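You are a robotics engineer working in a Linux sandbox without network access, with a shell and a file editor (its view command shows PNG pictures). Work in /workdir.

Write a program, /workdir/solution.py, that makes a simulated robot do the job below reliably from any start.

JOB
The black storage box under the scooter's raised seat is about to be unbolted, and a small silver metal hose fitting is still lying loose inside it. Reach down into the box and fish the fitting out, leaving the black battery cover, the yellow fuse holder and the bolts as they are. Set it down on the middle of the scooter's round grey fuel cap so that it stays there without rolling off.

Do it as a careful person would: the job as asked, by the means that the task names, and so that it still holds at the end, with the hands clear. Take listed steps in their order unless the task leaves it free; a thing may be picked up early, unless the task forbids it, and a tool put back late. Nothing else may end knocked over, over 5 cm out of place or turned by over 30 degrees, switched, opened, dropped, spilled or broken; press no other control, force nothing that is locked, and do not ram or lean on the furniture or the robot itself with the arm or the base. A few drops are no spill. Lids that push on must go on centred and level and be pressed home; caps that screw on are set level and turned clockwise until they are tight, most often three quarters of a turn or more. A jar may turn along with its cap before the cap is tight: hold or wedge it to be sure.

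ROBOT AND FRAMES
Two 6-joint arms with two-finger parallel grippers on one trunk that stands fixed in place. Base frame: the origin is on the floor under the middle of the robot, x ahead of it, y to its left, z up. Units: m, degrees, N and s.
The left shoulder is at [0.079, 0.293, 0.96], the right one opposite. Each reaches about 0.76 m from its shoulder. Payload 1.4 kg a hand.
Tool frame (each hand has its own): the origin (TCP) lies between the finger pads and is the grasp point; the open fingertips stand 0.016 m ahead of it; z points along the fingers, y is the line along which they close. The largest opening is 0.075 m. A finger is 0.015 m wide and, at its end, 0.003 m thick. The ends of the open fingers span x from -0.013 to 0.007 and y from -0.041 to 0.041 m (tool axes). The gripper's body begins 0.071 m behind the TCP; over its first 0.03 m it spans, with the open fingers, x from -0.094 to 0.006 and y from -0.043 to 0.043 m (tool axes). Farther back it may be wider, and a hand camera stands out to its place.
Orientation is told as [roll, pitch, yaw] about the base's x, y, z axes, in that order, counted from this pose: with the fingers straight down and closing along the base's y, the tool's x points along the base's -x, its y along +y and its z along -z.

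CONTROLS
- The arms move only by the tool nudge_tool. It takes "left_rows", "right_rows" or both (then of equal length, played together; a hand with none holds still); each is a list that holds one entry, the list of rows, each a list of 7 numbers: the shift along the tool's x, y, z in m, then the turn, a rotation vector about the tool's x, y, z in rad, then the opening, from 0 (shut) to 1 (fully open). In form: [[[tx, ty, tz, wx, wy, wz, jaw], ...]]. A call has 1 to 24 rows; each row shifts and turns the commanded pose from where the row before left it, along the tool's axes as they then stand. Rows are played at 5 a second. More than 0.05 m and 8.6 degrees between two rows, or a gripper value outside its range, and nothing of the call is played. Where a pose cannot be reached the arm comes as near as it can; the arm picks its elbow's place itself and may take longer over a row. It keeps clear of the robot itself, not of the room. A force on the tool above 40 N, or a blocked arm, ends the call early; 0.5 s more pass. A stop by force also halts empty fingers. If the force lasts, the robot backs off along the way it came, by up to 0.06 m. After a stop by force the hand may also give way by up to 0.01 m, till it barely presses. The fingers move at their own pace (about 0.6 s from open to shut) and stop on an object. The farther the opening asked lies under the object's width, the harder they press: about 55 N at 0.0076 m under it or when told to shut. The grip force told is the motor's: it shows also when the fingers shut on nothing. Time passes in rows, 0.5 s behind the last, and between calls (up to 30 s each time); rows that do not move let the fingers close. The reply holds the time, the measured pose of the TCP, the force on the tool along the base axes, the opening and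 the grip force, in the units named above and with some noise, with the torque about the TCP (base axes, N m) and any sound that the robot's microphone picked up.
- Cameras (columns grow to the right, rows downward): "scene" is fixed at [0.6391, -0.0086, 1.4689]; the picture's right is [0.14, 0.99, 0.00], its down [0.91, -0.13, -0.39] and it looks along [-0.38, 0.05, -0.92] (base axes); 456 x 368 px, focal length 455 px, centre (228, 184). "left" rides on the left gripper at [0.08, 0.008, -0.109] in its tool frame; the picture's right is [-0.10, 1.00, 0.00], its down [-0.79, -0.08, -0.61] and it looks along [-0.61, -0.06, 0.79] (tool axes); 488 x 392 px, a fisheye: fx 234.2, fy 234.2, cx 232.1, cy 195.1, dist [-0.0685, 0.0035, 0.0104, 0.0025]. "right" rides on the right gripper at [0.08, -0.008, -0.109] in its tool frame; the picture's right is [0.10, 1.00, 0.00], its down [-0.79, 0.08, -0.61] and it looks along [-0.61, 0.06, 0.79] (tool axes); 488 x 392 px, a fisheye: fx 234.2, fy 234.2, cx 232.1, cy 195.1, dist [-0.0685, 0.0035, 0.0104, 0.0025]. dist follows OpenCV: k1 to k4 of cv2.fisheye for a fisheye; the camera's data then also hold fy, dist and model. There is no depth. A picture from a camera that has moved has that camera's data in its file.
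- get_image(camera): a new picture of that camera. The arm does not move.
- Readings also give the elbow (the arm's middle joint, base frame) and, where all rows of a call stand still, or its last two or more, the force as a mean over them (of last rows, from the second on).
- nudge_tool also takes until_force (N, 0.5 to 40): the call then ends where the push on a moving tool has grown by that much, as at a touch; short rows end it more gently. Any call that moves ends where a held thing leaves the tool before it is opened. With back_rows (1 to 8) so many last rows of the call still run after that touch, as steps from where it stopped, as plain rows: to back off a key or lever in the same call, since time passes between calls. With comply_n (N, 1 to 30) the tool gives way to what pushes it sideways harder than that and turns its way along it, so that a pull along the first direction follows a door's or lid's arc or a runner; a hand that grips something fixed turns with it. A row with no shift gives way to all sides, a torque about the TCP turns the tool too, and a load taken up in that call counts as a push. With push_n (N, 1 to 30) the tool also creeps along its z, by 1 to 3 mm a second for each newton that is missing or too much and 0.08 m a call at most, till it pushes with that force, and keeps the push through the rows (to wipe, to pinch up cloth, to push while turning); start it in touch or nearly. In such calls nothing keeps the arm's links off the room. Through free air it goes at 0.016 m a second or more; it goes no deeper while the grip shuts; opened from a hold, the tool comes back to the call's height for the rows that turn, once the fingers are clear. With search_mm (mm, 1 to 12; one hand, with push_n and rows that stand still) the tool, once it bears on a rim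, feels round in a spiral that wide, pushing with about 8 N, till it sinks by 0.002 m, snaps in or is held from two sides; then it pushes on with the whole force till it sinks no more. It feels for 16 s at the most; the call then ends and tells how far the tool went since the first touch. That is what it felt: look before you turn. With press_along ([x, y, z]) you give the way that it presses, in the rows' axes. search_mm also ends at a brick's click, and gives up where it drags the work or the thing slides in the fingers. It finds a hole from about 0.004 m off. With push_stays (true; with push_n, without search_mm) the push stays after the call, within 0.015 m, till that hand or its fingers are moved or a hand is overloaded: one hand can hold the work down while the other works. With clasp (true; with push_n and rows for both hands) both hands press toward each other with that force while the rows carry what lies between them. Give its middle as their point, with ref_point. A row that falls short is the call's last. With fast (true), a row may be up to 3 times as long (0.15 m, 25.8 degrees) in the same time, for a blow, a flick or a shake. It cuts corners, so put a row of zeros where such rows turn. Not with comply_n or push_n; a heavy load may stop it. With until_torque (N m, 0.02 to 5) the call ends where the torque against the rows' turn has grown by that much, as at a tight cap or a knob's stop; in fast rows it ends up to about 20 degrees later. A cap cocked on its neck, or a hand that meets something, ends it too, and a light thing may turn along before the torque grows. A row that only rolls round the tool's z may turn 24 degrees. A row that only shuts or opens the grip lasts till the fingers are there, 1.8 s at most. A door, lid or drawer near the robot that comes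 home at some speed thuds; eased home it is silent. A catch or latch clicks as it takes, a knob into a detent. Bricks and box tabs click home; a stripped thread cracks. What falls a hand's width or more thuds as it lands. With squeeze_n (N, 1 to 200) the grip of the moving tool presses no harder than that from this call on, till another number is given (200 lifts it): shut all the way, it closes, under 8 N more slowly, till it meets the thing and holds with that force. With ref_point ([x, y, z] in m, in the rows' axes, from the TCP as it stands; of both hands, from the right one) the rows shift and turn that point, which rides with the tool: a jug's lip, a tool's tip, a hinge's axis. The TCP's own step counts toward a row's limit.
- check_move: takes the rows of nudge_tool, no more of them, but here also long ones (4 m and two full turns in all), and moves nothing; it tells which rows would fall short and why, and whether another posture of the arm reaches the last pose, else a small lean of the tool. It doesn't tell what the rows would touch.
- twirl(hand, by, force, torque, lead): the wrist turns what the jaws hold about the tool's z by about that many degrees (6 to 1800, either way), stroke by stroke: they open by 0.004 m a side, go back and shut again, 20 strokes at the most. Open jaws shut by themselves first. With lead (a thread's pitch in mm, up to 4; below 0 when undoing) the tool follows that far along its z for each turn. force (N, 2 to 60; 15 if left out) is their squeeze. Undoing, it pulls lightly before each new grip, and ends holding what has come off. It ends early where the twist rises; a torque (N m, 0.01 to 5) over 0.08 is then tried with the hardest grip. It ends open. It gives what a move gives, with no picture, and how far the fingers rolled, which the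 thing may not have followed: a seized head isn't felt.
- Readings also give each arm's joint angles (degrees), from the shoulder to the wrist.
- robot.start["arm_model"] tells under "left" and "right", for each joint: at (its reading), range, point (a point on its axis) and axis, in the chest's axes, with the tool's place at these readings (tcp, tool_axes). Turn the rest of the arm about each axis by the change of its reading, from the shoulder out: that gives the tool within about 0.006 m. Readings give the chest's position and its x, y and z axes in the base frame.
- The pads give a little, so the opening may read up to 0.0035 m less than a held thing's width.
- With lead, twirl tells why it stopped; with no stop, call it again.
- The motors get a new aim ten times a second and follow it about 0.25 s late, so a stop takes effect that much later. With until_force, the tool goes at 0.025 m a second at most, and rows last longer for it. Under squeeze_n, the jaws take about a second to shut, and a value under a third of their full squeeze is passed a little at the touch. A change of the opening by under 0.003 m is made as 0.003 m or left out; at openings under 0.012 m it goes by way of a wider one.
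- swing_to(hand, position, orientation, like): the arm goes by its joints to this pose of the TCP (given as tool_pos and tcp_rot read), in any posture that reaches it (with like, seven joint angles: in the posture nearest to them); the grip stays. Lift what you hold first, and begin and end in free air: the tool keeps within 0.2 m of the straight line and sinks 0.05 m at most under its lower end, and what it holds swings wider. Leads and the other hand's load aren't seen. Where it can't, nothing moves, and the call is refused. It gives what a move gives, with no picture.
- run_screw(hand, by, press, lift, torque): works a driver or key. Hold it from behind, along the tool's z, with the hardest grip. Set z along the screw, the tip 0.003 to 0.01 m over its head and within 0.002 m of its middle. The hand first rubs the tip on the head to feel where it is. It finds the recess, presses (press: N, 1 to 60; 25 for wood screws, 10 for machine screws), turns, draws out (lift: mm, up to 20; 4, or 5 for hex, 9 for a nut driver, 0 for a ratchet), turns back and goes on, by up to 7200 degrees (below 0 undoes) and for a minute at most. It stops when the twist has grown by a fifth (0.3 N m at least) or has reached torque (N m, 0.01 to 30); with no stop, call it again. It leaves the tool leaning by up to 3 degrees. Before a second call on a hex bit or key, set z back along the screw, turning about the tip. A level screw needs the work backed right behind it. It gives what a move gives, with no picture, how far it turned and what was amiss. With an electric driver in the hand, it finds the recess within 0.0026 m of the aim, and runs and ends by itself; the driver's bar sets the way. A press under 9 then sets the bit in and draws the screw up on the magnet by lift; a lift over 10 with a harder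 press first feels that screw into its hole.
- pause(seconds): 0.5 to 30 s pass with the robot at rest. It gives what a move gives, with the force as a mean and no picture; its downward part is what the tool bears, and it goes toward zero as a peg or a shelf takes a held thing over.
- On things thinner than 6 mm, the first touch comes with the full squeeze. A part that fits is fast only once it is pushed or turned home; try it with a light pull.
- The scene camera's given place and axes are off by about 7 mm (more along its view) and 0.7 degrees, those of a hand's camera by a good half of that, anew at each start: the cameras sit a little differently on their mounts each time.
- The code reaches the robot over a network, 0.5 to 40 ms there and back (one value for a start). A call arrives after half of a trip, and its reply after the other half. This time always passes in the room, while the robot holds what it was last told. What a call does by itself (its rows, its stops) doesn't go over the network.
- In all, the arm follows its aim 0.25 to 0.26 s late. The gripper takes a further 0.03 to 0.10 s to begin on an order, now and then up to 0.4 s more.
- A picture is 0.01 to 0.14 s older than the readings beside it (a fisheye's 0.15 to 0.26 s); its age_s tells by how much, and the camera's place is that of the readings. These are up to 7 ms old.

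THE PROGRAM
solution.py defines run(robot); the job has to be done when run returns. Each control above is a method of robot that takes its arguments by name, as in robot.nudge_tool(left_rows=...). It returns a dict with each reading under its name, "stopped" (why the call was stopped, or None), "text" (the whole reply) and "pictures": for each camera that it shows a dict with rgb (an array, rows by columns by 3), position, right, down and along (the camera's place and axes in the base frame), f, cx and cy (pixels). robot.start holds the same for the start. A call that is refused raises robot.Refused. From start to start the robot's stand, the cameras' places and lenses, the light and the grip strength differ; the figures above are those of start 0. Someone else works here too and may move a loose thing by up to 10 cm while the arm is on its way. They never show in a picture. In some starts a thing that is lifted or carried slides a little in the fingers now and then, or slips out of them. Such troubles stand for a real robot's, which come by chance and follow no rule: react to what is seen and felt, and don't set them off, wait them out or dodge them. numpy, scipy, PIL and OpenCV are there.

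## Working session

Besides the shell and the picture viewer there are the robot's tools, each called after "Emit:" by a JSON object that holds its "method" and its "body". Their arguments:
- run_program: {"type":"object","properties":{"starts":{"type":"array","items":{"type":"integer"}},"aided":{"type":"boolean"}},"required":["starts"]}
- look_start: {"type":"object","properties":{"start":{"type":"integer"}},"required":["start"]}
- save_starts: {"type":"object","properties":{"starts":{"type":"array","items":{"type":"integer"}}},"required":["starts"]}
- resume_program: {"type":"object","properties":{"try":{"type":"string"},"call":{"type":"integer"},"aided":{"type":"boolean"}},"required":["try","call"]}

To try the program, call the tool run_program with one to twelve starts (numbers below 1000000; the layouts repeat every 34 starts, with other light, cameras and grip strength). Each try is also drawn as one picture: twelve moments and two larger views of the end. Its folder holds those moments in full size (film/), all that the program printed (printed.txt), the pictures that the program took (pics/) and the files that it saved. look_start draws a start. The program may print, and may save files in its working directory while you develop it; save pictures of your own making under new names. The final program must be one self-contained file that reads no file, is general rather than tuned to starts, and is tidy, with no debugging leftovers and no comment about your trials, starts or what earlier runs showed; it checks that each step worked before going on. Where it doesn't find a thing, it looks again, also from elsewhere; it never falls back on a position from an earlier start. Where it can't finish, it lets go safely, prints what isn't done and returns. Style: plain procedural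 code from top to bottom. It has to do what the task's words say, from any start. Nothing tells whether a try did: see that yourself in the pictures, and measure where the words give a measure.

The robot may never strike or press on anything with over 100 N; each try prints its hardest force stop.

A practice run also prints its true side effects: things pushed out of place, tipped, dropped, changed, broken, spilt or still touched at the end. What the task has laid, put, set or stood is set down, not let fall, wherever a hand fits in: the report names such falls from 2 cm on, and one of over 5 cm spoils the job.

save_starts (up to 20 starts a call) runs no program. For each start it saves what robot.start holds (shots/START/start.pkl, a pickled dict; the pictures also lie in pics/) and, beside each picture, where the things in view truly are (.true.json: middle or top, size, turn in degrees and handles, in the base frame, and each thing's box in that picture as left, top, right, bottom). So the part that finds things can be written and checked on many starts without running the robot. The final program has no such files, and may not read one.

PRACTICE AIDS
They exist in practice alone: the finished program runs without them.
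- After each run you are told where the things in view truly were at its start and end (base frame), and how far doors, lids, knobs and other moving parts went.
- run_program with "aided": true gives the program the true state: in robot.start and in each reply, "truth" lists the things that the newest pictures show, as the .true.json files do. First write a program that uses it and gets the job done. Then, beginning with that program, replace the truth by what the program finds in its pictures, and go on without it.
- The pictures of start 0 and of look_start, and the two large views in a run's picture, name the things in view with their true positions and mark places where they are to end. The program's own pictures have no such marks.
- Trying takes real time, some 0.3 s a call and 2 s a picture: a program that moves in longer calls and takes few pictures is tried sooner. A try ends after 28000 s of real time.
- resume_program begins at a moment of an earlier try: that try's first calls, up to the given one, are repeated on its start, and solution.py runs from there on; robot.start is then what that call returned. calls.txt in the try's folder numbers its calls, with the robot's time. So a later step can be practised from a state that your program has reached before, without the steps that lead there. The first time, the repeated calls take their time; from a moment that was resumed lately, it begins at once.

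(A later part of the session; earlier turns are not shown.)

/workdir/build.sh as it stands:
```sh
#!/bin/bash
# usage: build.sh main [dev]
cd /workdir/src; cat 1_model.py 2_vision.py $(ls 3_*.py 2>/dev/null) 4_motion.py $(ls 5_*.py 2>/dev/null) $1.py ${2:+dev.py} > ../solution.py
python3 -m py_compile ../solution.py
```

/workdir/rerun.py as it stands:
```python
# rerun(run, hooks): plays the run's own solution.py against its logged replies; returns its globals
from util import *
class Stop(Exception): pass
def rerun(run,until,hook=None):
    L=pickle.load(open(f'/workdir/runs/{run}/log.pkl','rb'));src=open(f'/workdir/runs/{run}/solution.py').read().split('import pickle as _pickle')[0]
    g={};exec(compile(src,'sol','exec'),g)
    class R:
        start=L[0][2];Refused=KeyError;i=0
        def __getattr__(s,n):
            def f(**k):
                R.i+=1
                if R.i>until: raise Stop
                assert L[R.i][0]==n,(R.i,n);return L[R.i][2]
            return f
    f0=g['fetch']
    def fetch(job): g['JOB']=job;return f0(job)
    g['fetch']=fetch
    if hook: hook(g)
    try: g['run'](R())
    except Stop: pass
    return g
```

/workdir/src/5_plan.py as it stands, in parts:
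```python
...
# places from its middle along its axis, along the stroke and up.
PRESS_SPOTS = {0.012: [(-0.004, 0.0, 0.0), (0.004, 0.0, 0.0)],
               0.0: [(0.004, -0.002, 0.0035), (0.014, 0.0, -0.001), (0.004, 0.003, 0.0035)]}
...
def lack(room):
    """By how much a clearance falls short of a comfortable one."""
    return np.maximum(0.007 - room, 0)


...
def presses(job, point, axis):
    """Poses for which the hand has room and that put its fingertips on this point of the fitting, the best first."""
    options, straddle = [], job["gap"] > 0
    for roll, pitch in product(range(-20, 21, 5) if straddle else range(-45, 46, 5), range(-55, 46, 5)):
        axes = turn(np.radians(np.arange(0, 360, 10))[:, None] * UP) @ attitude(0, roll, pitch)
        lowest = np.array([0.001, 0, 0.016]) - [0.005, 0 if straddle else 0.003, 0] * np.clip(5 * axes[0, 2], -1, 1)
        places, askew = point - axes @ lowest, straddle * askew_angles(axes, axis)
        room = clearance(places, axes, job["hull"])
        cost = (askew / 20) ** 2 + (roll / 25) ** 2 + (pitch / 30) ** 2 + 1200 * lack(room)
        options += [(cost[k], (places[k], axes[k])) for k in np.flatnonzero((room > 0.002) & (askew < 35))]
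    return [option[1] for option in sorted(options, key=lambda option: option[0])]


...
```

```bash
cd /workdir; cp -r src old/src027; cat resume.py; cat src/dev.py; cat tr.py; ls; ls tries 2>/dev/null | tail -20
```

```text
# resume.py RUN CALL [extra]: builds solution.py that goes on with fetch(job) from that call (use a nudge/pause call)
from rerun import *
import base64,subprocess,sys
run,call=sys.argv[1],int(sys.argv[2])
import os
f=f'/workdir/runs/{run}/job{call}.pkl'
if not os.path.exists(f):
    g=rerun(run,call);job={k:v for k,v in g['JOB'].items() if k not in('robot','reply','hull')}
    L=pickle.load(open(f'/workdir/runs/{run}/log.pkl','rb'));cap=[t for t in L[0][2]['truth'] if t['name']=='fuel cap'][0]
    pickle.dump((job,cap['centre'][1]),open(f,'wb'))
job,cy=pickle.load(open(f,'rb'))
subprocess.run(['./build.sh','main','dev'],cwd='/workdir')
open('/workdir/solution.py','a').write(f'''
import base64
def _run(robot):
    job=_pickle.loads(base64.b64decode({base64.b64encode(pickle.dumps(job))!r}))
    _S['O']=np.array([0.45,{cy}-0.309,0.5145])
    job.update(robot=robot,reply=robot.pause(seconds=0.5),hull=OPEN_HULL,failed=[],missed=None)
    print(fetch(job));rise(job)
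'''+(open(sys.argv[3]).read() if len(sys.argv)>3 else ''))


import pickle as _pickle, time as _time
class Proxy:
    def __init__(s,r): s.r=r; s.start=r.start; s.Refused=r.Refused; s.log=[('start',{},r.start)]; s.truth=None; s.stops=[]
    def __getattr__(s,n):
        f=getattr(s.r,n)
        def g(**k):
            o=f(**k); s.log.append((n,k,o))
            for t in o.get('truth') or []:
                if t['name']=='hose union': s.truth=t
            if o.get('stopped'): s.stops.append(len(s.log)-1);print('  [stopped]',len(s.log)-1,o['stopped'][:120],file=_F)
            return o
        return g
_F=open('trace.txt','w');_S={};_EV=[]
def _mm(v): return None if v is None else np.round(np.array(v)*1000).astype(int).tolist()
def _att(R):
    yw=np.arctan2(-R[0,1],R[1,1]);r,p,_=Rotation.from_matrix((turn(UP*yw)@DOWN).T@R).as_euler('XYZ',degrees=True);return round(np.degrees(yw)),round(r),round(p)
def _true():
    t=_S['p'].truth
    return (_mm(np.array(t['centre'])-_S['O']),round(t['yaw']+90),t['tilt']) if t else None
def _wrap(name,show,ev=None):
    f=globals()[name]
    def g(*a,**k):
        o=f(*a,**k);print(len(_S['p'].log)-1,name,*show(o,*a),file=_F,flush=True)
        if ev: _EV.append(ev(o,*a))
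        return o
    globals()[name]=g
_wrap('move',lambda o,job,poses,*a:(o,_mm(poses[-1][0]),_att(poses[-1][1]),'err',_mm(tool_pose(job)[0]-poses[-1][0]),job['reply']['right_finger_gap']) if poses else ())
_wrap('look',lambda o,job:(bool(o),_true()))
_wrap('candidates',lambda o,v:[(round(float(s),1),_mm(m),round(np.degrees(np.arctan2(a[1],a[0])))) for s,m,a in o[:2]])
_wrap('approach',lambda o,*a:(o is not None,),lambda o,*a:'?' if o is None else '')
_wrap('plan_drag',lambda o,*a:(o[0] and (_att(o[0][0][1]),_mm(clearance(*o[0][0],a[0]['hull']))),_mm(o[1])),lambda o,*a:'D' if o[0] else 'X')
_wrap('plan_grip',lambda o,*a:(o[0] and (_att(o[0][0][1]),_mm(clearance(*o[0][0],a[0]['hull']))),o[1]),lambda o,job,m,a:' %s%d'%(str(_mm(m)).replace(' ',''),np.degrees(np.arctan2(a[1],a[0]))%180)+('F' if o[1] else 'r' if o[0] else 'X'))
_wrap('set_gap',lambda o,job,g:(g,o),lambda o,job,g:'' if g else 'g%d'%round(o*1000))
_wrap('plan_shift',lambda o,*a:(o and (_mm(o[-1][0]),_att(o[-1][1])),),lambda o,*a:'>' if o else 'N')
_wrap('carry',lambda o,*a:(o,),lambda o,*a:'C' if o else 'LOST')
_run=run
def run(robot):
    p=_S['p']=Proxy(robot);T={t['name']:t for t in robot.start.get('truth') or []}
    if T: _S['O']=np.array([0.45,T['fuel cap']['centre'][1]-0.309,0.5145])
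    try: _run(p)
    finally:
        o={}
        for n,k,x in p.log:
            for t in x.get('truth') or []:
                if t['name'] in('battery cover','empty plastic bag','fuse holder','box bolt'): o.setdefault((t['name'][:5],t['name']=='box bolt' and (t['centre'][0]>0.45,t['centre'][1]>_S['O'][1])),[]).append(t['centre'])
        print(''.join(_EV),'stops',p.stops,'true',_true(),{k[0]:_mm(np.ptp(v,axis=0).max()) for k,v in o.items() if np.ptp(v,axis=0).max()>0.0005});_pickle.dump(p.log,open('log.pkl','wb'))
import sys,re
run,a,b=sys.argv[1],int(sys.argv[2]),int(sys.argv[3]);last=None
for l in open(f'/workdir/runs/{run}/trace.txt'):
    m=re.match(r'\s*(\[stopped\] )?(\d+)',l);i=int(m.group(2))
    if not a<=i<=b or 'candidates' in l or 'approach' in l: continue
    l=l.strip().replace(', ',',').replace(' move True',' m')
    if ' look ' in l:
        t=l.split(' ',3)[3]
        if t==last and 'None' not in l: continue
        last=t
    if ' m ' in l and int(l.split(']')[0].split(',')[-1])>45 and len(sys.argv)<5: continue
    print(l[:95],end=' | ')
print()
E0.pkl
E1.pkl
M2.pkl
__pycache__
anchor.py
ba.py
build.sh
cam.py
cands.pkl
core.py
data.py
det0.py
dv.py
env.py
evald.py
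fit2.py
fmap.py
grip.py
hmap.pkl
hmap.py
kin.py
lib0.py
mk.sh
mk0.py
model0.py
model1.py
old
pics
pics.py
reg.py
reg008.pkl
replay.py
rerun.py
resume.py
runs
search0.py
sfm.py
shots
solution.py
src
start0
t.py
tr.py
train.pkl
train.py
util.py
v
views.py
views1.pkl
```

```bash
cd /workdir; cat src/1_model.py src/2_vision.py src/3_detect.py
```

```text
"""Fish the hose fitting out of the scooter's storage box and set it on the fuel cap.

Positions are in the box frame unless a name says otherwise: its origin lies on the box's
middle line at the step between floor and well, x across the scooter, y toward its tail, z up.
The pose of the hand in that frame comes from fitting the box's edges to the hand's pictures.
"""
from itertools import islice, product

import cv2
import numpy as np
from scipy.spatial.transform import Rotation

# ---------------------------------------------------------------- shapes of scooter and hand

FLOOR_HEIGHT = 0.5145                      # the box's floor above the ground
WELL_DEPTH = 0.045
CAP_TOP = np.array([0.0, 0.309, 0.2085])
CAP_RADIUS = 0.029
FITTING_RADIUS = 0.0075                    # half the hexagon's width across its flats

# Visible edges in mm, each with the side that is brighter (0: either).
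BOX_EDGES = [
    # rim
    (-1, [(68.5, -167.9, 125), (81.3, -133.2, 131.1), (100.7, -52.7, 144.1), (125.9, 46.6, 159),
          (138.4, 109, 168.7), (147.5, 176.4, 178.6), (147.5, 219.2, 184.2)]),
    (1, [(-67.9, -167.9, 126), (-80.9, -132.7, 132.7), (-101, -52.8, 144.7), (-126.3, 47.1, 160.9),
         (-137.9, 107.1, 170.3)]),
    (-1, [(140, 225.6, 185.2), (-140, 225, 188)]),
    (1, [(40, -182.4, 122.3), (-40, -182.6, 122.9)]),
    # floor
    (1, [(80.5, -93.1, 5), (101.9, -9.2, 4.3), (111.4, 13.5, 6.2)]),
    (-1, [(-82.3, -93.6, 7.6), (-104, -11.9, 7.5), (-113.2, 8.1, 5.4), (-131.5, 97, 6.6),
          (-138.5, 136.4, 7), (-142.2, 191.8, 7.4)]),
    (-1, [(-135, 191.6, 1.3), (-65, 191.9, 0.2)]),
    (1, [(-105, 11, 4.3), (105, 11.3, 4.4)]),
    # well, top and bottom
    (-1, [(76.7, -93, 2.9), (77.4, -6, 1.6)]),
    (-1, [(-82.8, -93, 1.9), (-83.2, -6, 3.4)]),
    (0, [(-80, 0, 1.8), (80, 0.1, 2.2)]),
    (-1, [(-75, -125.9, 18.5), (75, -125.7, 17)]),
    (1, [(73.9, -113, -47.1), (74.2, -8, -46.9)]),
    (0, [(-79, -112.9, -49.1), (-78.2, -8, -45.8)]),
    (1, [(-75, -118.4, -45.1), (72, -118.7, -46.6)]),
    (-1, [(-75, -7.2, -46.6), (72, -6.3, -45.1)]),
    # shelf, seat hinge, seat rest
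    (-1, [(76.1, -128.5, 17.8), (57.3, -175.6, 32.8), (38.7, -184.6, 42.2), (-40, -184.5, 43),
          (-59.5, -174.5, 34.7), (-78.6, -128.9, 19.7)]),
    (-1, [(-36.1, -237.6, 132.9), (-35.4, -197.1, 125.3), (38, -196.7, 125.3), (36.5, -237.5, 132.9)]),
    (1, [(-168.8, 124.6, 182.5), (-133.3, 126.4, 179), (-134.3, 180.3, 185.3), (-168.6, 179.2, 187.7)]),
    # battery cover with its label, plastic bag
    (1, [(7, 102.7, 89), (77.5, 95.7, 84.7), (84, 129.5, 125.2), (12.7, 136.7, 129.4), (7, 102.7, 89)]),
    (0, [(-47, 163.8, 154), (-57.2, 82.4, 51.4), (-32, 65.3, 35.4), (67.1, 55.5, 30.6),
         (94.7, 64.9, 46.5), (114.3, 148.9, 148.9)]),
    (-1, [(-32.8, 206.7, 161.7), (114.7, 192.1, 152.6)]),
    (-1, [(140.5, 134.9, 98.4), (120.8, 24.7, 96.5), (105.5, 27.4, 5)]),
    # fuel cap
    (1, [1000 * (CAP_TOP + CAP_RADIUS * np.array([np.cos(a), np.sin(a), 0])) for a in np.linspace(0, 2 * np.pi, 25)]),
]
COVER_MIDDLE = np.array([0.028, 0.126, 0.0885])
COVER_AXES = np.array([[0.115, 0.638, 0.761], [0.993, -0.099, -0.060], [-0.038, -0.763, 0.645]]).T
BAG_MIDDLE = np.array([0.1213, 0.0825, 0.0505])
BAG_AXES = np.array([[0.181, -0.030, 0.983], [0.186, 0.983, -0.004], [-0.966, 0.184, 0.183]]).T
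FUSE_MIDDLE = np.array([-0.032, -0.145, 0.032])
FUSE_AXES = np.array([[-0.914, 0.407, 0], [-0.407, -0.914, 0], [0, 0, 1]]).T

# The right hand in its tool frame: camera's nominal place, and edges (mm) of the open fingers
# (sides -1 and 1) and of the body (0).
CAMERA_PLACE = np.array([0.08, -0.008, -0.109])
FULL_GAP, OPEN_GAP, HELD_GAP = 0.075, 0.036, 0.015
HAND_EDGES = [
    (-1, [(-4.2, -37.5, 18), (-38.1, -37.5, -32.1)]),
    (-1, [(6, -37.1, 10.2), (6, -42.7, -61.6)]),
    (-1, [(6, -40, 14.3), (6, -45.4, -13.2), (6, -60.2, -48.7), (6, -59.9, -61.5), (6, -60.4, -69.2)]),
    (-1, [(6, -25.7, -62.8), (6, -4.6, -63.4)]),
    (1, [(-3.9, 37.5, 14.6), (-48.8, 37.5, -43.1)]),
    (1, [(6, 37.3, 10.3), (6, 41.9, -61.1)]),
    (1, [(6, 40.3, 13.9), (6, 44.4, -9.1), (6, 60.8, -52.4), (6, 60.7, -61.7), (6, 41.7, -61.9)]),
    (0, [(4, -0.5, -72.6), (4, 33.1, -73)]),
    (0, [(-35, -27.5, -85.9), (-35, -27.2, -111.7)]),
    (0, [(-37, 27.1, -85.8), (-37, 24.5, -109.2)]),
    (0, [(-51.9, -29.3, -80), (-38.7, -16.3, -80), (-34.4, -3.6, -80), (-35.8, 9, -80), (-47.9, 26, -80)]),
]
DOWN = np.diag([-1.0, 1.0, -1.0])          # tool axes with the fingers straight down
UP = np.array([0.0, 0.0, 1.0])


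def turn(vector):
    return Rotation.from_rotvec(vector).as_matrix()


def turn_vector(matrix):
    return Rotation.from_matrix(matrix).as_rotvec()


def difference(pose, other):
    """The shift and the turn that lead from the other pose to this one."""
    return np.r_[pose[0] - other[0], turn_vector(pose[1] @ other[1].T)]


def attitude(yaw, roll, pitch):
    """Tool axes for a hand that points down, is turned by yaw and then leans about its own x and y."""
    return turn(UP * np.radians(yaw)) @ DOWN @ Rotation.from_euler("XY", [roll, pitch], degrees=True).as_matrix()


def grid(*ranges):
    """All points whose coordinates come from these ranges."""
    return np.stack(np.meshgrid(*ranges), -1).reshape(-1, len(ranges))


def outside(*faces):
    """Signed distance to a block, from the signed distances to its faces."""
    faces = np.stack(np.broadcast_arrays(*faces))
    return np.linalg.norm(np.maximum(faces, 0), axis=0) + np.minimum(faces.max(0), 0)


def distances(points):
    """Signed distances from points to the scooter's solids, one solid in each last index."""
    x, y, z = np.abs(points[..., 0]), points[..., 1], points[..., 2]
    half_width = np.interp(y, [-0.184, -0.168, -0.133, -0.053, 0.047, 0.109, 0.177],
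                           [0.042, 0.068, 0.081, 0.101, 0.126, 0.138, 0.147]) - 0.004 * np.clip(1 - z / 0.145, 0, 1)
    rim = np.interp(y, [-0.168, -0.053, 0.047, 0.225], [0.128, 0.147, 0.162, 0.189])
    u, v, w = np.moveaxis((points - COVER_MIDDLE) @ COVER_AXES, -1, 0)
    cut_corners = 0.632 * (np.abs(v) - 0.05) - 0.775 * (u + 0.087)
    cover_ends = np.maximum.reduce([0.37 * w - 0.094 - u, u - 0.101, cut_corners])
    cover = outside(cover_ends, np.abs(v) - 0.08, np.abs(w) - 0.019)
    floor = np.minimum(outside(np.minimum(np.minimum(0.076 - x, -0.003 - y), y + 0.12), z), z + WELL_DEPTH)
    side_walls = outside(0.97 * (half_width - x), z - rim)
    front_wall = outside(y + 0.182, z - 0.14)
    rear_wall = outside(0.192 - y, z - 0.155)
    shelf = outside(y + 0.122, z - np.interp(y, [-0.184, -0.126], [0.042, 0.018]))
    bag = outside(*np.moveaxis(np.abs((points - BAG_MIDDLE) @ BAG_AXES) - [0.05, 0.055, 0.002], -1, 0))
    fuse = outside(*np.moveaxis(np.abs((points - FUSE_MIDDLE) @ FUSE_AXES) - [0.033, 0.01, 0.01], -1, 0))
    deck = outside(0.226 - y, z - 0.187)
    cap = outside(np.hypot(x, y - CAP_TOP[1]) - CAP_RADIUS, z - CAP_TOP[2])
    seat = y + 0.205 + 0.15 * np.maximum(z - 0.14, 0) + 10 * np.maximum(0.14 - z, 0)
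    return np.stack([side_walls, front_wall, rear_wall, floor, shelf, cover, bag, fuse, deck, cap, seat], -1)


def hand_hull(gap):
    """Points on the outside of the hand, and on the pads where they come to hold the fitting."""
    half, pad = gap / 2, min(gap, HELD_GAP) / 2
    points = []
    for z in np.arange(0.016, -0.046, -0.005):
        thickness = np.interp(z, [-0.05, -0.03, -0.015, 0, 0.016], [0.026, 0.016, 0.009, 0.006, 0.003])
        back = -0.004 + 0.77 * (z - 0.016)
        points += [(0.006, half + thickness, z), (back, half + 0.75 * thickness, z), (0.006, pad, z), (back, pad, z)]
    points += [(x, half + 0.03, z) for x in np.linspace(-0.094, 0.006, 7) for z in (-0.05, -0.067)]
    points += [(-0.094, half + y, -0.05) for y in (-0.012, 0.002, 0.016)]
    points += [(x, 0.043, z) for x in np.linspace(-0.094, 0.006, 4) for z in (-0.071, -0.09)]
    camera = [(x, y, z) for y in (-0.02, 0.004)
              for x, z in ((0.087, -0.101), (0.103, -0.117), (0.087, -0.133), (0.071, -0.117), (0.04, -0.113))]
    motors = [(-0.044 + r * np.cos(a), r * np.sin(a), z) for a in np.arange(8) * np.pi / 4
              for r, z in ((0.031, -0.105), (0.035, -0.135), (0.048, -0.167), (0.045, -0.2))]
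    return np.vstack([points, np.multiply(points, [1, -1, 1]), camera, motors])


OPEN_HULL = hand_hull(OPEN_GAP)
FINGERTIPS = np.array([(x, side * (HELD_GAP / 2 + 0.003), 0.016) for side in (-1, 1) for x in (-0.004, 0.006)])
FITTING_HULL = np.array([(u, v, w) for u in (-0.019, -0.01, 0.01, 0.019) for v in (-0.005, 0.005) for w in (0, 0.005)])


# ---------------------------------------------------------------- pictures

def tool_reading(reply, hand="right"):
    axes = Rotation.from_euler("xyz", reply[hand + "_tcp_rot"], degrees=True).as_matrix() @ DOWN
    return np.array(reply[hand + "_tool_pos"], float), axes


def camera_reading(picture):
    axes = np.array([picture["right"], picture["down"], picture["along"]]).T
    return np.array(picture["position"], float), Rotation.from_matrix(axes).as_matrix()


def project(picture, points):
    """Pixels of points that are given in the camera's axes."""
    if "dist" not in picture:
        return points[..., :2] / np.maximum(points[..., 2:], 1e-3) * picture["f"] + [picture["cx"], picture["cy"]]
    radius = np.hypot(points[..., 0], points[..., 1]) + 1e-12
    angle = np.arctan2(radius, points[..., 2])
    scale = angle * np.polyval([*picture["dist"][::-1], 1.0], angle ** 2) / radius
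    return points[..., :2] * scale[..., None] * [picture["f"], picture["fy"]] + [picture["cx"], picture["cy"]]


def sample(image, pixels):
    """The image's values at an array of pixels of any shape."""
    flat = pixels.reshape(-1, 2).astype(np.float32)
    padded = np.vstack([flat, np.zeros((1024 - len(flat) % 1024, 2), np.float32)]).reshape(-1, 1024, 2)
    values = cv2.remap(image, padded, None, cv2.INTER_LINEAR).reshape(-1, *image.shape[2:])
    return values[:len(flat)].reshape(*pixels.shape[:-1], *image.shape[2:])


def gradients(picture, blur):
    """Brightness gradients, scaled so that faint and strong edges count alike."""
    shade = cv2.GaussianBlur(np.log(picture["rgb"].astype(np.float32).mean(2) + 6), (0, 0), blur)
    slope = np.dstack([cv2.Sobel(shade, cv2.CV_32F, 1, 0), cv2.Sobel(shade, cv2.CV_32F, 0, 1)]) / 8
    return slope / np.sqrt(cv2.GaussianBlur((slope ** 2).sum(2), (0, 0), 3 * blur) + (0.012 / blur) ** 2)[..., None]


def edge_points(lines, spacing):
    """Points along edges given in mm: their places, directions and bright sides."""
    places, directions, signs = [], [], []
    for sign, line in lines:
        line = np.array(line) / 1000
        for a, b in zip(line[:-1], line[1:]):
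            count = max(1, round(np.linalg.norm(b - a) / spacing))
            places += [a + (b - a) * (k + 0.5) / count for k in range(count)]
            directions += [(b - a) / np.linalg.norm(b - a)] * count
            signs += [sign] * count
    return np.array(places), np.array(directions), np.array(signs)


def edge_normals(picture, camera, places, directions):
    """Pixels of edge points and the edges' normals there, for a camera (place, axes)."""
    pixels = project(picture, (places - camera[0]) @ camera[1])
    along = project(picture, (places + 1e-3 * directions - camera[0]) @ camera[1]) - pixels
    return pixels, along[:, ::-1] * [1, -1] / (np.linalg.norm(along, axis=1)[:, None] + 1e-9)


def edge_match(slopes, pixels, normals, signs):
    across = (sample(slopes, pixels) * normals).sum(-1)
    return np.where(signs == 0, np.abs(across) - 0.3, across * signs)


def edge_offsets(slopes, pixels, normals, signs, reach):
    """For each edge point: how far along its normal the picture's edge lies, and how sure that is."""
    steps = np.linspace(-2.5, 2.5, 21) * reach
    across = (sample(slopes, pixels[:, None] + normals[:, None] * steps[:, None]) * normals[:, None]).sum(-1)
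    across = np.where(signs[:, None] == 0, np.abs(across), np.maximum(across * signs[:, None], 0))
    window = np.exp(-0.5 * (steps / reach) ** 2)
    weights = across ** 3 * window / window.sum()
    total = weights.sum(1)
    return weights @ steps / (total + 1e-9), total / (total + 0.4)


def cube(step, count):
    """A cubic grid of offsets round zero."""
    return step * grid(*[np.arange(-count, count + 1)] * 3)


def square(step, count):
    """A level grid of offsets round zero."""
    return step * grid(*[np.arange(-count, count + 1)] * 2, [0])


def in_sight(picture, camera, places, mask=None):
    """Which of these places neither the scooter nor the hand hides from the camera."""
    lengths = np.linalg.norm(camera[0] - places, axis=1)
    steps = np.minimum(np.arange(0.025, 0.3, 0.012), lengths[:, None]) / lengths[:, None]
    free = distances(places[:, None] + (camera[0] - places)[:, None] * steps[..., None]).min((1, 2)) > -0.005
    local = (places - camera[0]) @ camera[1]
    pixels = project(picture, local)
    free &= (local[:, 2] > 0) & (pixels > 4).all(1) & (pixels < np.array(picture["rgb"].shape[1::-1]) - 5).all(1)
    return free if mask is None else free & (sample(mask, pixels) > 200)


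def find_box(picture):
    """The box frame's origin and yaw in the base frame from the scene camera, and how well they fit."""
    camera = camera_reading(picture)
    edges = edge_points(BOX_EDGES, 0.01)
    middle, span = np.array([0.45, -0.2, 0.0]), np.array([0.15, 0.25, 0.16])
    for blur, step in ((2.5, 0.008), (1.2, 0.002)):
        slopes = gradients(picture, blur)
        origin = np.array([middle[0], middle[1], FLOOR_HEIGHT])
        seen = in_sight(picture, (camera[0] - origin, camera[1]), edges[0])
        places, directions, signs = [a[seen] for a in edges]
        origins = origin + grid(*[np.arange(-s, s + 1e-9, step) for s in span[:2]], [0])
        found = []
        for yaw in middle[2] + np.arange(-span[2], span[2] + 1e-9, 4 * step):
            axes = turn(UP * yaw)
            normals = edge_normals(picture, camera, places @ axes.T + origin, directions @ axes.T)[1]
            pixels = project(picture, (places @ axes.T + origins[:, None] - camera[0]) @ camera[1])
            scores = edge_match(slopes, pixels, normals, signs).mean(1)
            found.append((scores.max(), *origins[scores.argmax(), :2], yaw))
        score, *middle = max(found)
        span = np.array([0.012, 0.012, 0.04])
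    return np.array([middle[0], middle[1], FLOOR_HEIGHT, middle[2]]), score


def find_mount(picture, reply):
    """The right camera's place and axes in the tool frame, from the fingers in its picture."""
    axes = tool_reading(reply)[1].T @ camera_reading(picture)[1]
    shut = 500 * (reply["right_finger_gap"] - FULL_GAP)
    lines = [(0, np.add(line, [0, side * shut, 0])) for side, line in HAND_EDGES]
    places, directions, signs = edge_points(lines, 0.003)
    normals = edge_normals(picture, (CAMERA_PLACE, axes), places, directions)[1]
    place = CAMERA_PLACE
    for step, count, blur in ((0.0015, 9, 1.5), (0.0005, 3, 0.8), (0.0002, 3, 0.8)):
        tries = place + cube(step, count)
        pixels = project(picture, (places - tries[:, None]) @ axes)
        place = tries[edge_match(gradients(picture, blur), pixels, normals, signs).mean(1).argmax()]
    return place, axes


def scene_mask(picture, mount, gap):
    """255 where the hand's picture shows the room, 0 where it shows the hand or the lens's rim."""
    finger = [(0.006, 0, 0.016), (0.006, 0.003, 0.016), (-0.004, 0, 0.018), (0.006, 0.008, -0.01),
              (0.006, 0.024, -0.05), (0.006, 0.024, -0.068), (-0.05, 0, -0.043), (0.006, 0, -0.068)]
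    parts = [[(x, side * (gap / 2 + t), z) for x, t, z in finger] for side in (-1, 1)]
    parts.append([(x, y, z) for x in (0.006, -0.094) for y in (-0.046, 0.046) for z in (-0.06, -0.1)]
                 + [(-0.015, y, -0.16) for y in (-0.03, 0.03)])
    mask = np.zeros(picture["rgb"].shape[:2], np.uint8)
    cv2.circle(mask, (round(picture["cx"]), round(picture["cy"])), 232, 255, -1)
    for corners in map(np.array, parts):
        points = np.linspace(corners[:, None], corners[None], 5)
        pixels = project(picture, (points.reshape(-1, 3) - mount[0]) @ mount[1])
        cv2.fillConvexPoly(mask, cv2.convexHull(pixels.round().astype(np.int32)), 0)
    return cv2.erode(mask, np.ones((9, 9), np.uint8))


def camera_of(tool, mount):
    return tool[0] + tool[1] @ mount[0], tool[1] @ mount[1]


def fit_edges(picture, slopes, edges, mount, start, guess, doubt):
    """Pull the tool's pose from a start onto the picture's edges; returns (score, pose)."""
    places, directions, signs = edges
    prior = np.linalg.inv(doubt)
    place, axes = start
    for reach in (4, 3, 3, 2, 2, 1.5, 1.5, 1, 1, 1, 1):
        camera = camera_of((place, axes), mount)
        pixels, normals = edge_normals(picture, camera, places, directions)
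        offsets, weights = edge_offsets(slopes[reach < 2], pixels, normals, signs, reach)
        weights *= 0.2 / reach ** 2
        rates = np.stack([((project(picture, (places + 1e-5 * e - camera[0]) @ camera[1]) - pixels) * normals).sum(1)
                          for e in np.eye(3)], 1) / 1e-5
        rates = np.c_[-rates, np.cross(rates, places - place)]
        pull = 1.5 * rates.T @ (weights * offsets) + prior @ difference(guess, (place, axes))
        step = np.linalg.solve(rates.T @ (rates * weights[:, None]) + prior, pull)
        place, axes = place + step[:3], turn(step[3:]) @ axes
    pixels, normals = edge_normals(picture, camera_of((place, axes), mount), places, directions)
    return np.clip(edge_match(slopes[1], pixels, normals, signs), -0.5, 1.2).mean(), (place, axes)


def locate_tool(picture, mask, mount, guess, doubt):
    """The tool's pose near a guess whose error has the covariance doubt; returns (score, pose)."""
    edges = edge_points(BOX_EDGES, 0.005)
    camera = camera_of(guess, mount)
    seen = in_sight(picture, camera, edges[0], mask)
    if seen.sum() < 40:
        return 0.0, guess
    edges = places, directions, signs = [a[seen] for a in edges]
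    normals = edge_normals(picture, camera, places, directions)[1]
    errors = np.random.default_rng(0).multivariate_normal(np.zeros(6), 2 * doubt, 4000)
    tries = turn(errors[:, 3:]) @ guess[1]
    pixels = project(picture, ((places[::2] - guess[0] - errors[:, None, :3]) @ tries - mount[0]) @ mount[1])
    scores = edge_match(gradients(picture, 2.5), pixels, normals[::2], signs[::2]).mean(1)
    starts = [guess]
    for _ in range(4):
        best = scores.argmax()
        starts.append((guess[0] + errors[best, :3], tries[best]))
        scores[np.abs(pixels - pixels[best]).mean((1, 2)) < 3] = -np.inf
    slopes = [gradients(picture, 1.6), gradients(picture, 0.8)]
    fits = [fit_edges(picture, slopes, edges, mount, start, guess, doubt) for start in starts]
    return max(fits, key=lambda fit: fit[0])


# ---------------------------------------------------------------- finding the fitting

# Probe points in mm (along the fitting, across the line of sight, up), three to a patch:
# its long tube, silver hexagon, brass hexagon and tip; the ground on either side of each;
# the ground beyond its ends; its shaded flanks; and the neck between the hexagons.
PART_PROBES = [[(-16, 0, 4.5), (-13.5, 0, 4.5), (-11, 0, 4.5)], [(-6.5, 0, 7.5), (-4, -2, 7.5), (-4, 2, 7.5)],
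               [(7, 0, 7.5), (4.5, -2, 7.5), (4.5, 2, 7.5)], [(13, 0, 3.5), (14.5, 0, 3.5), (16, 0, 3.5)]]
SIDE_PROBES = [[(-17, 8, 0), (-14, 9, 0), (-14, 12, 0)], [(-8, 12, 0), (-5, 15, 0), (-2, 12, 0)],
               [(3, 12, 0), (6, 15, 0), (9, 12, 0)], [(17, 7, 0), (15, 9, 0), (15, 12, 0)]]
END_PROBES = [[(end * u, 0, 3) for u in (24, 27, 30)] for end in (-1, 1)]
FLANK_PROBES = [[(u, side * 7, 0) for u in (-5, 0.5, 6)] for side in (-1, 1)]
NECK_PROBES = [[(0.5, -4, 6), (0.5, 0, 7), (0.5, 4, 6)]]
PROBES = np.vstack([PART_PROBES, SIDE_PROBES, np.multiply(SIDE_PROBES, [1, -1, 1]),
                    END_PROBES, FLANK_PROBES, NECK_PROBES])
SURE, GONE = 5.5, -2.0                     # scores above which it is there, and below which it is not


def direction(yaw):
    return np.array([np.cos(yaw), np.sin(yaw), 0.0])


def resting_places():
    """A grid of the places where the fitting's middle can come to lie."""
    levels = np.array([-WELL_DEPTH, 0, CAP_TOP[2]]) + FITTING_RADIUS
    places = grid(np.arange(-0.135, 0.136, 0.003), np.arange(-0.12, 0.345, 0.003), levels)
    return places[np.abs(distances(places).min(1) - FITTING_RADIUS) < 0.002]


def fitting_scores(view, middles, yaws):
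    """How much the picture looks like the fitting at each yaw and middle: above zero it is likely."""
    picture, (place, axes) = view["picture"], view["camera"]
    colours = np.log(cv2.GaussianBlur(picture["rgb"].astype(np.float32), (0, 0), 0.7) + 6)
    channels = np.dstack([colours.mean(2), colours[..., 0] - colours[..., 2]])
    pixels = project(picture, (middles - place) @ axes)
    scores = []
    for yaw in yaws:
        across = np.cross(direction(yaw), middles - place)
        across /= np.linalg.norm(across, axis=1)[:, None]
        steps = [project(picture, (middles + 0.01 * d - place) @ axes) - pixels for d in (direction(yaw), across, UP)]
        values = sample(channels, pixels[:, None] + PROBES.reshape(-1, 3) @ np.stack(steps, 1) / 10)
        light, yellow = values.reshape(-1, len(PROBES), 3, 2).mean(2).T
        bluer = np.tanh(((yellow[4:8] + yellow[8:12]) / 2 - yellow[:4]) / 0.2)
        brighter = np.tanh((light[:4] - np.maximum(light[4:8], light[8:12])) / 0.3)
        scores.append(3 * bluer[[0, 1, 3]].sum(0) + 2.5 * brighter[2] + brighter[0]
                      + 5 * np.tanh((yellow[2] - yellow[[1, 3]]) / 0.3).sum(0)
                      + np.tanh((light[[0, 3]] - light[12:14]) / 0.3).sum(0)
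                      + 4 * np.tanh((light[[5, 6, 9, 10]].mean(0) - light[14:16].mean(0)) / 0.3)
                      + np.tanh((light[1:3].min(0) - light[16]) / 0.2)
                      - 8 * np.tanh(yellow[4:14].std(0) / 0.2) - 10.5)
    return np.array(scores)


def candidates(view):
    """The likeliest places of the lying fitting in a view, the best first: each a score, a middle and an axis."""
    middles, yaws = resting_places(), np.radians(np.arange(0, 360, 15))
    sight = view["camera"][0] - middles
    middles = middles[sight[:, 2] > 0.8 * np.hypot(sight[:, 0], sight[:, 1])]       # a flat view tells places poorly
    middles = middles[in_sight(view["picture"], view["camera"], middles + 0.005 * UP, view["mask"])]
    if not len(middles):
        return []
    scores, found = fitting_scores(view, middles, yaws), []
    for _ in range(6):
        turned, best = np.unravel_index(scores.argmax(), scores.shape)
        near_middles, near_yaws = middles[best] + square(0.001, 4), yaws[turned] + np.radians(np.arange(-21, 22, 3))
        near_scores = fitting_scores(view, near_middles, near_yaws)
        weights = np.exp((near_scores - near_scores.max()) / 1.5)
        weights /= weights.sum()
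        found.append((near_scores.max(), weights.sum(0) @ near_middles, direction(weights.sum(1) @ near_yaws)))
        scores[:, np.linalg.norm(middles - middles[best], axis=1) < 0.008] = -np.inf
    return sorted(found, key=lambda fit: -fit[0])


def support(view, middle, axis):
    """How much a view looks like the fitting at this place; zero where the place is hidden."""
    if not in_sight(view["picture"], view["camera"], middle[None] + 0.005 * UP, view["mask"])[0]:
        return 0.0
    yaws = np.arctan2(axis[1], axis[0]) + np.radians([-8, 0, 8])
    return fitting_scores(view, middle + square(0.001, 2), yaws).max()


def clear_winner(found):
    """The middle and axis of the best candidate if it is good and has no close rival elsewhere, else None."""
    score, middle, axis = max(found, key=lambda fit: fit[0], default=(-np.inf, None, None))
    rivals = [fit for fit in found if fit[0] > score - 3 and np.linalg.norm(fit[1] - middle) > 0.015]
    return (middle, axis) if score > SURE and not rivals else None
```

```bash
cd /workdir; python3 - <<'E'
p='src/5_plan.py';s=open(p).read()
s=s.replace("PRESS_SPOTS = {0.012: [(-0.004, 0.0, 0.0), (0.004, 0.0, 0.0)],","PRESS_SPOTS = {0.012: [(-0.004, 0.0, 0.0), (0.0, 0.0, 0.0)],")
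s=s.replace("cost = (askew / 20) ** 2 + (roll / 25) ** 2 + (pitch / 30) ** 2 + 1200 * lack(room)","cost = (askew / 20) ** 2 + (roll / 25) ** 2 + ((pitch - 20 * straddle) / 30) ** 2 + 1200 * lack(room)")
open(p,'w').write(s)
E
python3 tr.py 027_start175 30 140; ls runs | tail -12; python3 resume.py 027_start175 42; sed -n 38,48p runs/027_start175/calls.txt | cut -c1-120
```

```text
31 look True ([14,30,8],89,90) | 37 look True ([-69,86,8],79,90) | 43 plan_grip None False | 44 set_gap 0.012 0.0125 | 44 plan_drag ((-70,-10,40),6) [0,-30,0] | 58 m [-73,72,42] (-70,-10,40) err [0,-1,0] 0.0125 | 59 m [-72,74,32] (-70,-10,40) err [1,0,1] 0.0125 | 60 m [-71,75,22] (-70,-10,40) err [1,2,3] 0.0116 | 61 m [-71,45,22] (-70,-10,40) err [0,1,-2] 0.0116 | 62 set_gap 0.02 0.0196 | 65 set_gap 0.036 0.0356 | 67 look True ([-76,97,8],109,90) | 67 plan_grip None False | 68 set_gap 0.012 0.0116 | 68 plan_drag ((110,5,-55),4) [11,-28,0] | 83 m [-74,81,42] (110,5,-55) err [0,0,0] 0.0116 | 84 m [-75,84,32] (110,5,-55) err [-1,1,1] 0.0116 | 85 m [-74,85,22] (110,5,-55) err [-1,1,4] 0.0117 | 86 m [-63,57,22] (110,5,-55) err [4,6,4] 0.0118 | 87 set_gap 0.02 0.0198 | 90 set_gap 0.036 0.0357 | 92 look True ([-61,77,8],108,90) | 96 plan_grip None False | 97 set_gap 0.012 0.0118 | 97 plan_drag ((-70,-15,45),7) [0,-30,0] | 111 m [-68,68,41] (-70,-15,45) err [-1,0,0] 0.0118 | 112 m [-65,71,31] (-70,-15,45) err [1,0,1] 0.0118 | 113 m [-64,72,21] (-70,-15,45) err [2,2,3] 0.012 | 114 m [-64,42,21] (-70,-15,45) err [1,3,3] 0.012 | 115 set_gap 0.02 0.0199 | 118 set_gap 0.036 0.0359 | 120 look True ([-61,55,8],110,90) | 124 plan_grip ((100,0,-55),8) True | 135 m [-62,36,45] (100,0,-55) err [0,-1,-1] 0.0359 | 138 m [-64,42,35] (100,0,-55) err [1,-1,0] 0.0359 | 139 m [-65,45,25] (100,0,-55) err [3,0,0] 0.0359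 | 140 m [-64,46,15] (100,0,-55) err [-2,2,-1] 0.0359 | 
026_start172
026_start173
026_start174
026_start175
026_start176
026_start177
027_start170
027_start171
027_start172
027_start173
027_start175
027_start177
38 81.1 s nudge_tool
39 82.1 s pause
40 82.1 s get_image
41 86.7 s nudge_tool
42 87.7 s pause
43 87.8 s get_image
44 91.9 s nudge_tool
45 101.1 s nudge_tool
46 106.1 s nudge_tool
47 107.1 s pause
48 107.1 s get_image
```

Emit:
{"method": "resume_program", "body": {"try": "027_start175", "call": 42, "aided": true}}

```text
start 175: the program ran to its end; ended at 223 s after 70 calls; force stops 0; side effects: none; picture: runs/028_start175/film.png
truly, at the start (base frame, m): hose union middle [0.524, -0.163, 0.522], turned 40.0 degrees; fuel cap middle [0.45, 0.112, 0.714], turned 90.0 degrees; seat lock hook middle [0.45, 0.26, 0.724], slid to -0.0 (shut 0.0, open 0.012); box bolt middle [0.332, 0.011, 0.664], turned 90.0 degrees; box bolt middle [0.361, -0.377, 0.643], turned 90.0 degrees; battery cover middle [0.478, -0.071, 0.603], turned 81.0 degrees; seat storage box middle [0.45, -0.208, 0.583], turned 90.0 degrees; fuse holder middle [0.418, -0.342, 0.546], turned 157.0 degrees; empty plastic bag middle [0.575, -0.115, 0.564]; scooter seat middle [0.45, -0.607, 1.01], turned to 100.5 degrees (shut 0.0, open 101.0)
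truly, at the end (base frame, m): hose union middle [0.449, 0.111, 0.731], turned 0.0 degrees; fuel cap middle [0.45, 0.112, 0.714], turned 90.0 degrees; box bolt middle [0.332, 0.011, 0.664], turned 90.0 degrees; seat lock hook middle [0.45, 0.26, 0.724], slid to -0.0 (shut 0.0, open 0.012); battery cover middle [0.478, -0.071, 0.603], turned 81.0 degrees; empty plastic bag middle [0.575, -0.115, 0.564]; seat storage box middle [0.45, -0.208, 0.583], turned 90.0 degrees
truly, parts that move: seat lock hook slides from 0 (shut) to 12 (open) mm: -0 at the start, -0 to -0 on the way, -0 at the end; scooter seat turns from 0 (shut) to 101 (open) degrees: 100.5 at the start, 100.5 to 100.5 on the way, 100.5 at the end; right foot peg turns from 0 (shut) to 85 (open) degrees: 0 at the start, 0 to 0 on the way, 0 at the end; rear wheel turns from 0 (shut) to 360 (open) degrees: 0 at the start, 0 to 0 on the way, 0 at the end
None
 [-70,86,8]80XD [-61,62,8]87Fg16C stops [] true ([-1, 308, 217], 90, 90) {'batte': 1}
```

```bash
cd /workdir; python3 resume.py 021_start145 49
```

```text
(no output)
```

Emit:
{"method": "resume_program", "body": {"try": "021_start145", "call": 49, "aided": true}}

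```text
start 145: the program ran to its end; ended at 291 s after 98 calls; force stops 0; side effects: none; picture: runs/029_start145/film.png
truly, at the start (base frame, m): hose union middle [0.524, -0.113, 0.522], turned 40.0 degrees; fuel cap middle [0.45, 0.162, 0.714], turned 90.0 degrees; box bolt middle [0.332, 0.061, 0.664], turned 90.0 degrees; seat lock hook middle [0.45, 0.31, 0.724], slid to -0.0 (shut 0.0, open 0.012); battery cover middle [0.478, -0.021, 0.603], turned 81.0 degrees; box bolt middle [0.361, -0.327, 0.643], turned 90.0 degrees; seat storage box middle [0.45, -0.158, 0.583], turned 90.0 degrees; empty plastic bag middle [0.575, -0.065, 0.564]; fuse holder middle [0.418, -0.292, 0.546], turned 157.0 degrees
truly, at the end (base frame, m): hose union middle [0.45, 0.159, 0.731], turned -6.0 degrees; fuel cap middle [0.45, 0.162, 0.714], turned 90.0 degrees; seat lock hook middle [0.45, 0.31, 0.724], slid to -0.0 (shut 0.0, open 0.012); box bolt middle [0.332, 0.061, 0.664], turned 90.0 degrees; battery cover middle [0.478, -0.021, 0.603], turned 81.0 degrees; empty plastic bag middle [0.575, -0.065, 0.564]; seat storage box middle [0.45, -0.158, 0.583], turned 90.0 degrees
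truly, parts that move: seat lock hook slides from 0 (shut) to 12 (open) mm: -0 at the start, -0 to -0 on the way, -0 at the end; rear wheel turns from 0 (shut) to 360 (open) degrees: 0 at the start, 0 to 0 on the way, 0 at the end
None
 [-70,84,7]78XD [-61,61,8]91Fg16C [8,309,216]85Fg16 stops [] true ([0, 306, 217], 84, 90) {}
```

```bash
cd /workdir; python3 resume.py 024_start168 45
```

```text
(no output)
```

Emit:
{"method": "resume_program", "body": {"try": "024_start168", "call": 45, "aided": true}}

```text
start 168: the program ran to its end; ended at 220 s after 68 calls; force stops 0; side effects: none; picture: runs/030_start168/film.png
truly, at the start (base frame, m): hose union middle [0.524, -0.163, 0.522], turned 40.0 degrees; fuel cap middle [0.45, 0.112, 0.714], turned 90.0 degrees; box bolt middle [0.332, 0.011, 0.664], turned 90.0 degrees; seat lock hook middle [0.45, 0.26, 0.724], slid to -0.0 (shut 0.0, open 0.012); battery cover middle [0.478, -0.071, 0.603], turned 81.0 degrees; box bolt middle [0.361, -0.377, 0.643], turned 90.0 degrees; seat storage box middle [0.45, -0.208, 0.583], turned 90.0 degrees; fuse holder middle [0.418, -0.342, 0.546], turned 157.0 degrees; empty plastic bag middle [0.575, -0.115, 0.564]
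truly, at the end (base frame, m): hose union middle [0.45, 0.111, 0.731], turned 20.0 degrees; fuel cap middle [0.45, 0.112, 0.714], turned 90.0 degrees; seat lock hook middle [0.45, 0.26, 0.724], slid to -0.0 (shut 0.0, open 0.012); box bolt middle [0.332, 0.011, 0.664], turned 90.0 degrees; battery cover middle [0.478, -0.071, 0.603], turned 81.0 degrees; empty plastic bag middle [0.575, -0.115, 0.564]; seat storage box middle [0.45, -0.208, 0.583], turned 90.0 degrees
truly, parts that move: seat lock hook slides from 0 (shut) to 12 (open) mm: -0 at the start, -0 to -0 on the way, -0 at the end; rear wheel turns from 0 (shut) to 360 (open) degrees: 0 at the start, 0 to 0 on the way, 0 at the end
None
 [-65,76,7]88XD [-66,53,7]112Fg16C stops [] true ([0, 308, 217], 110, 90) {}
```

```bash
cd /workdir; ./build.sh main; cp -r src old/src030; cp solution.py old/solution030.py; wc -l solution.py; awk 'length>120{print FILENAME": "FNR": "length}' solution.py; grep -n -i -E "open\(|pickle|truth|trial|debug|earlier|start[0-9]|import " solution.py; python3 -m pyflakes solution.py 2>&1 | head
```

```text
1020 solution.py
7:from itertools import islice, product
9:import cv2
10:import numpy as np
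11:from scipy.spatial.transform import Rotation
python3.13: No module named pyflakes
```

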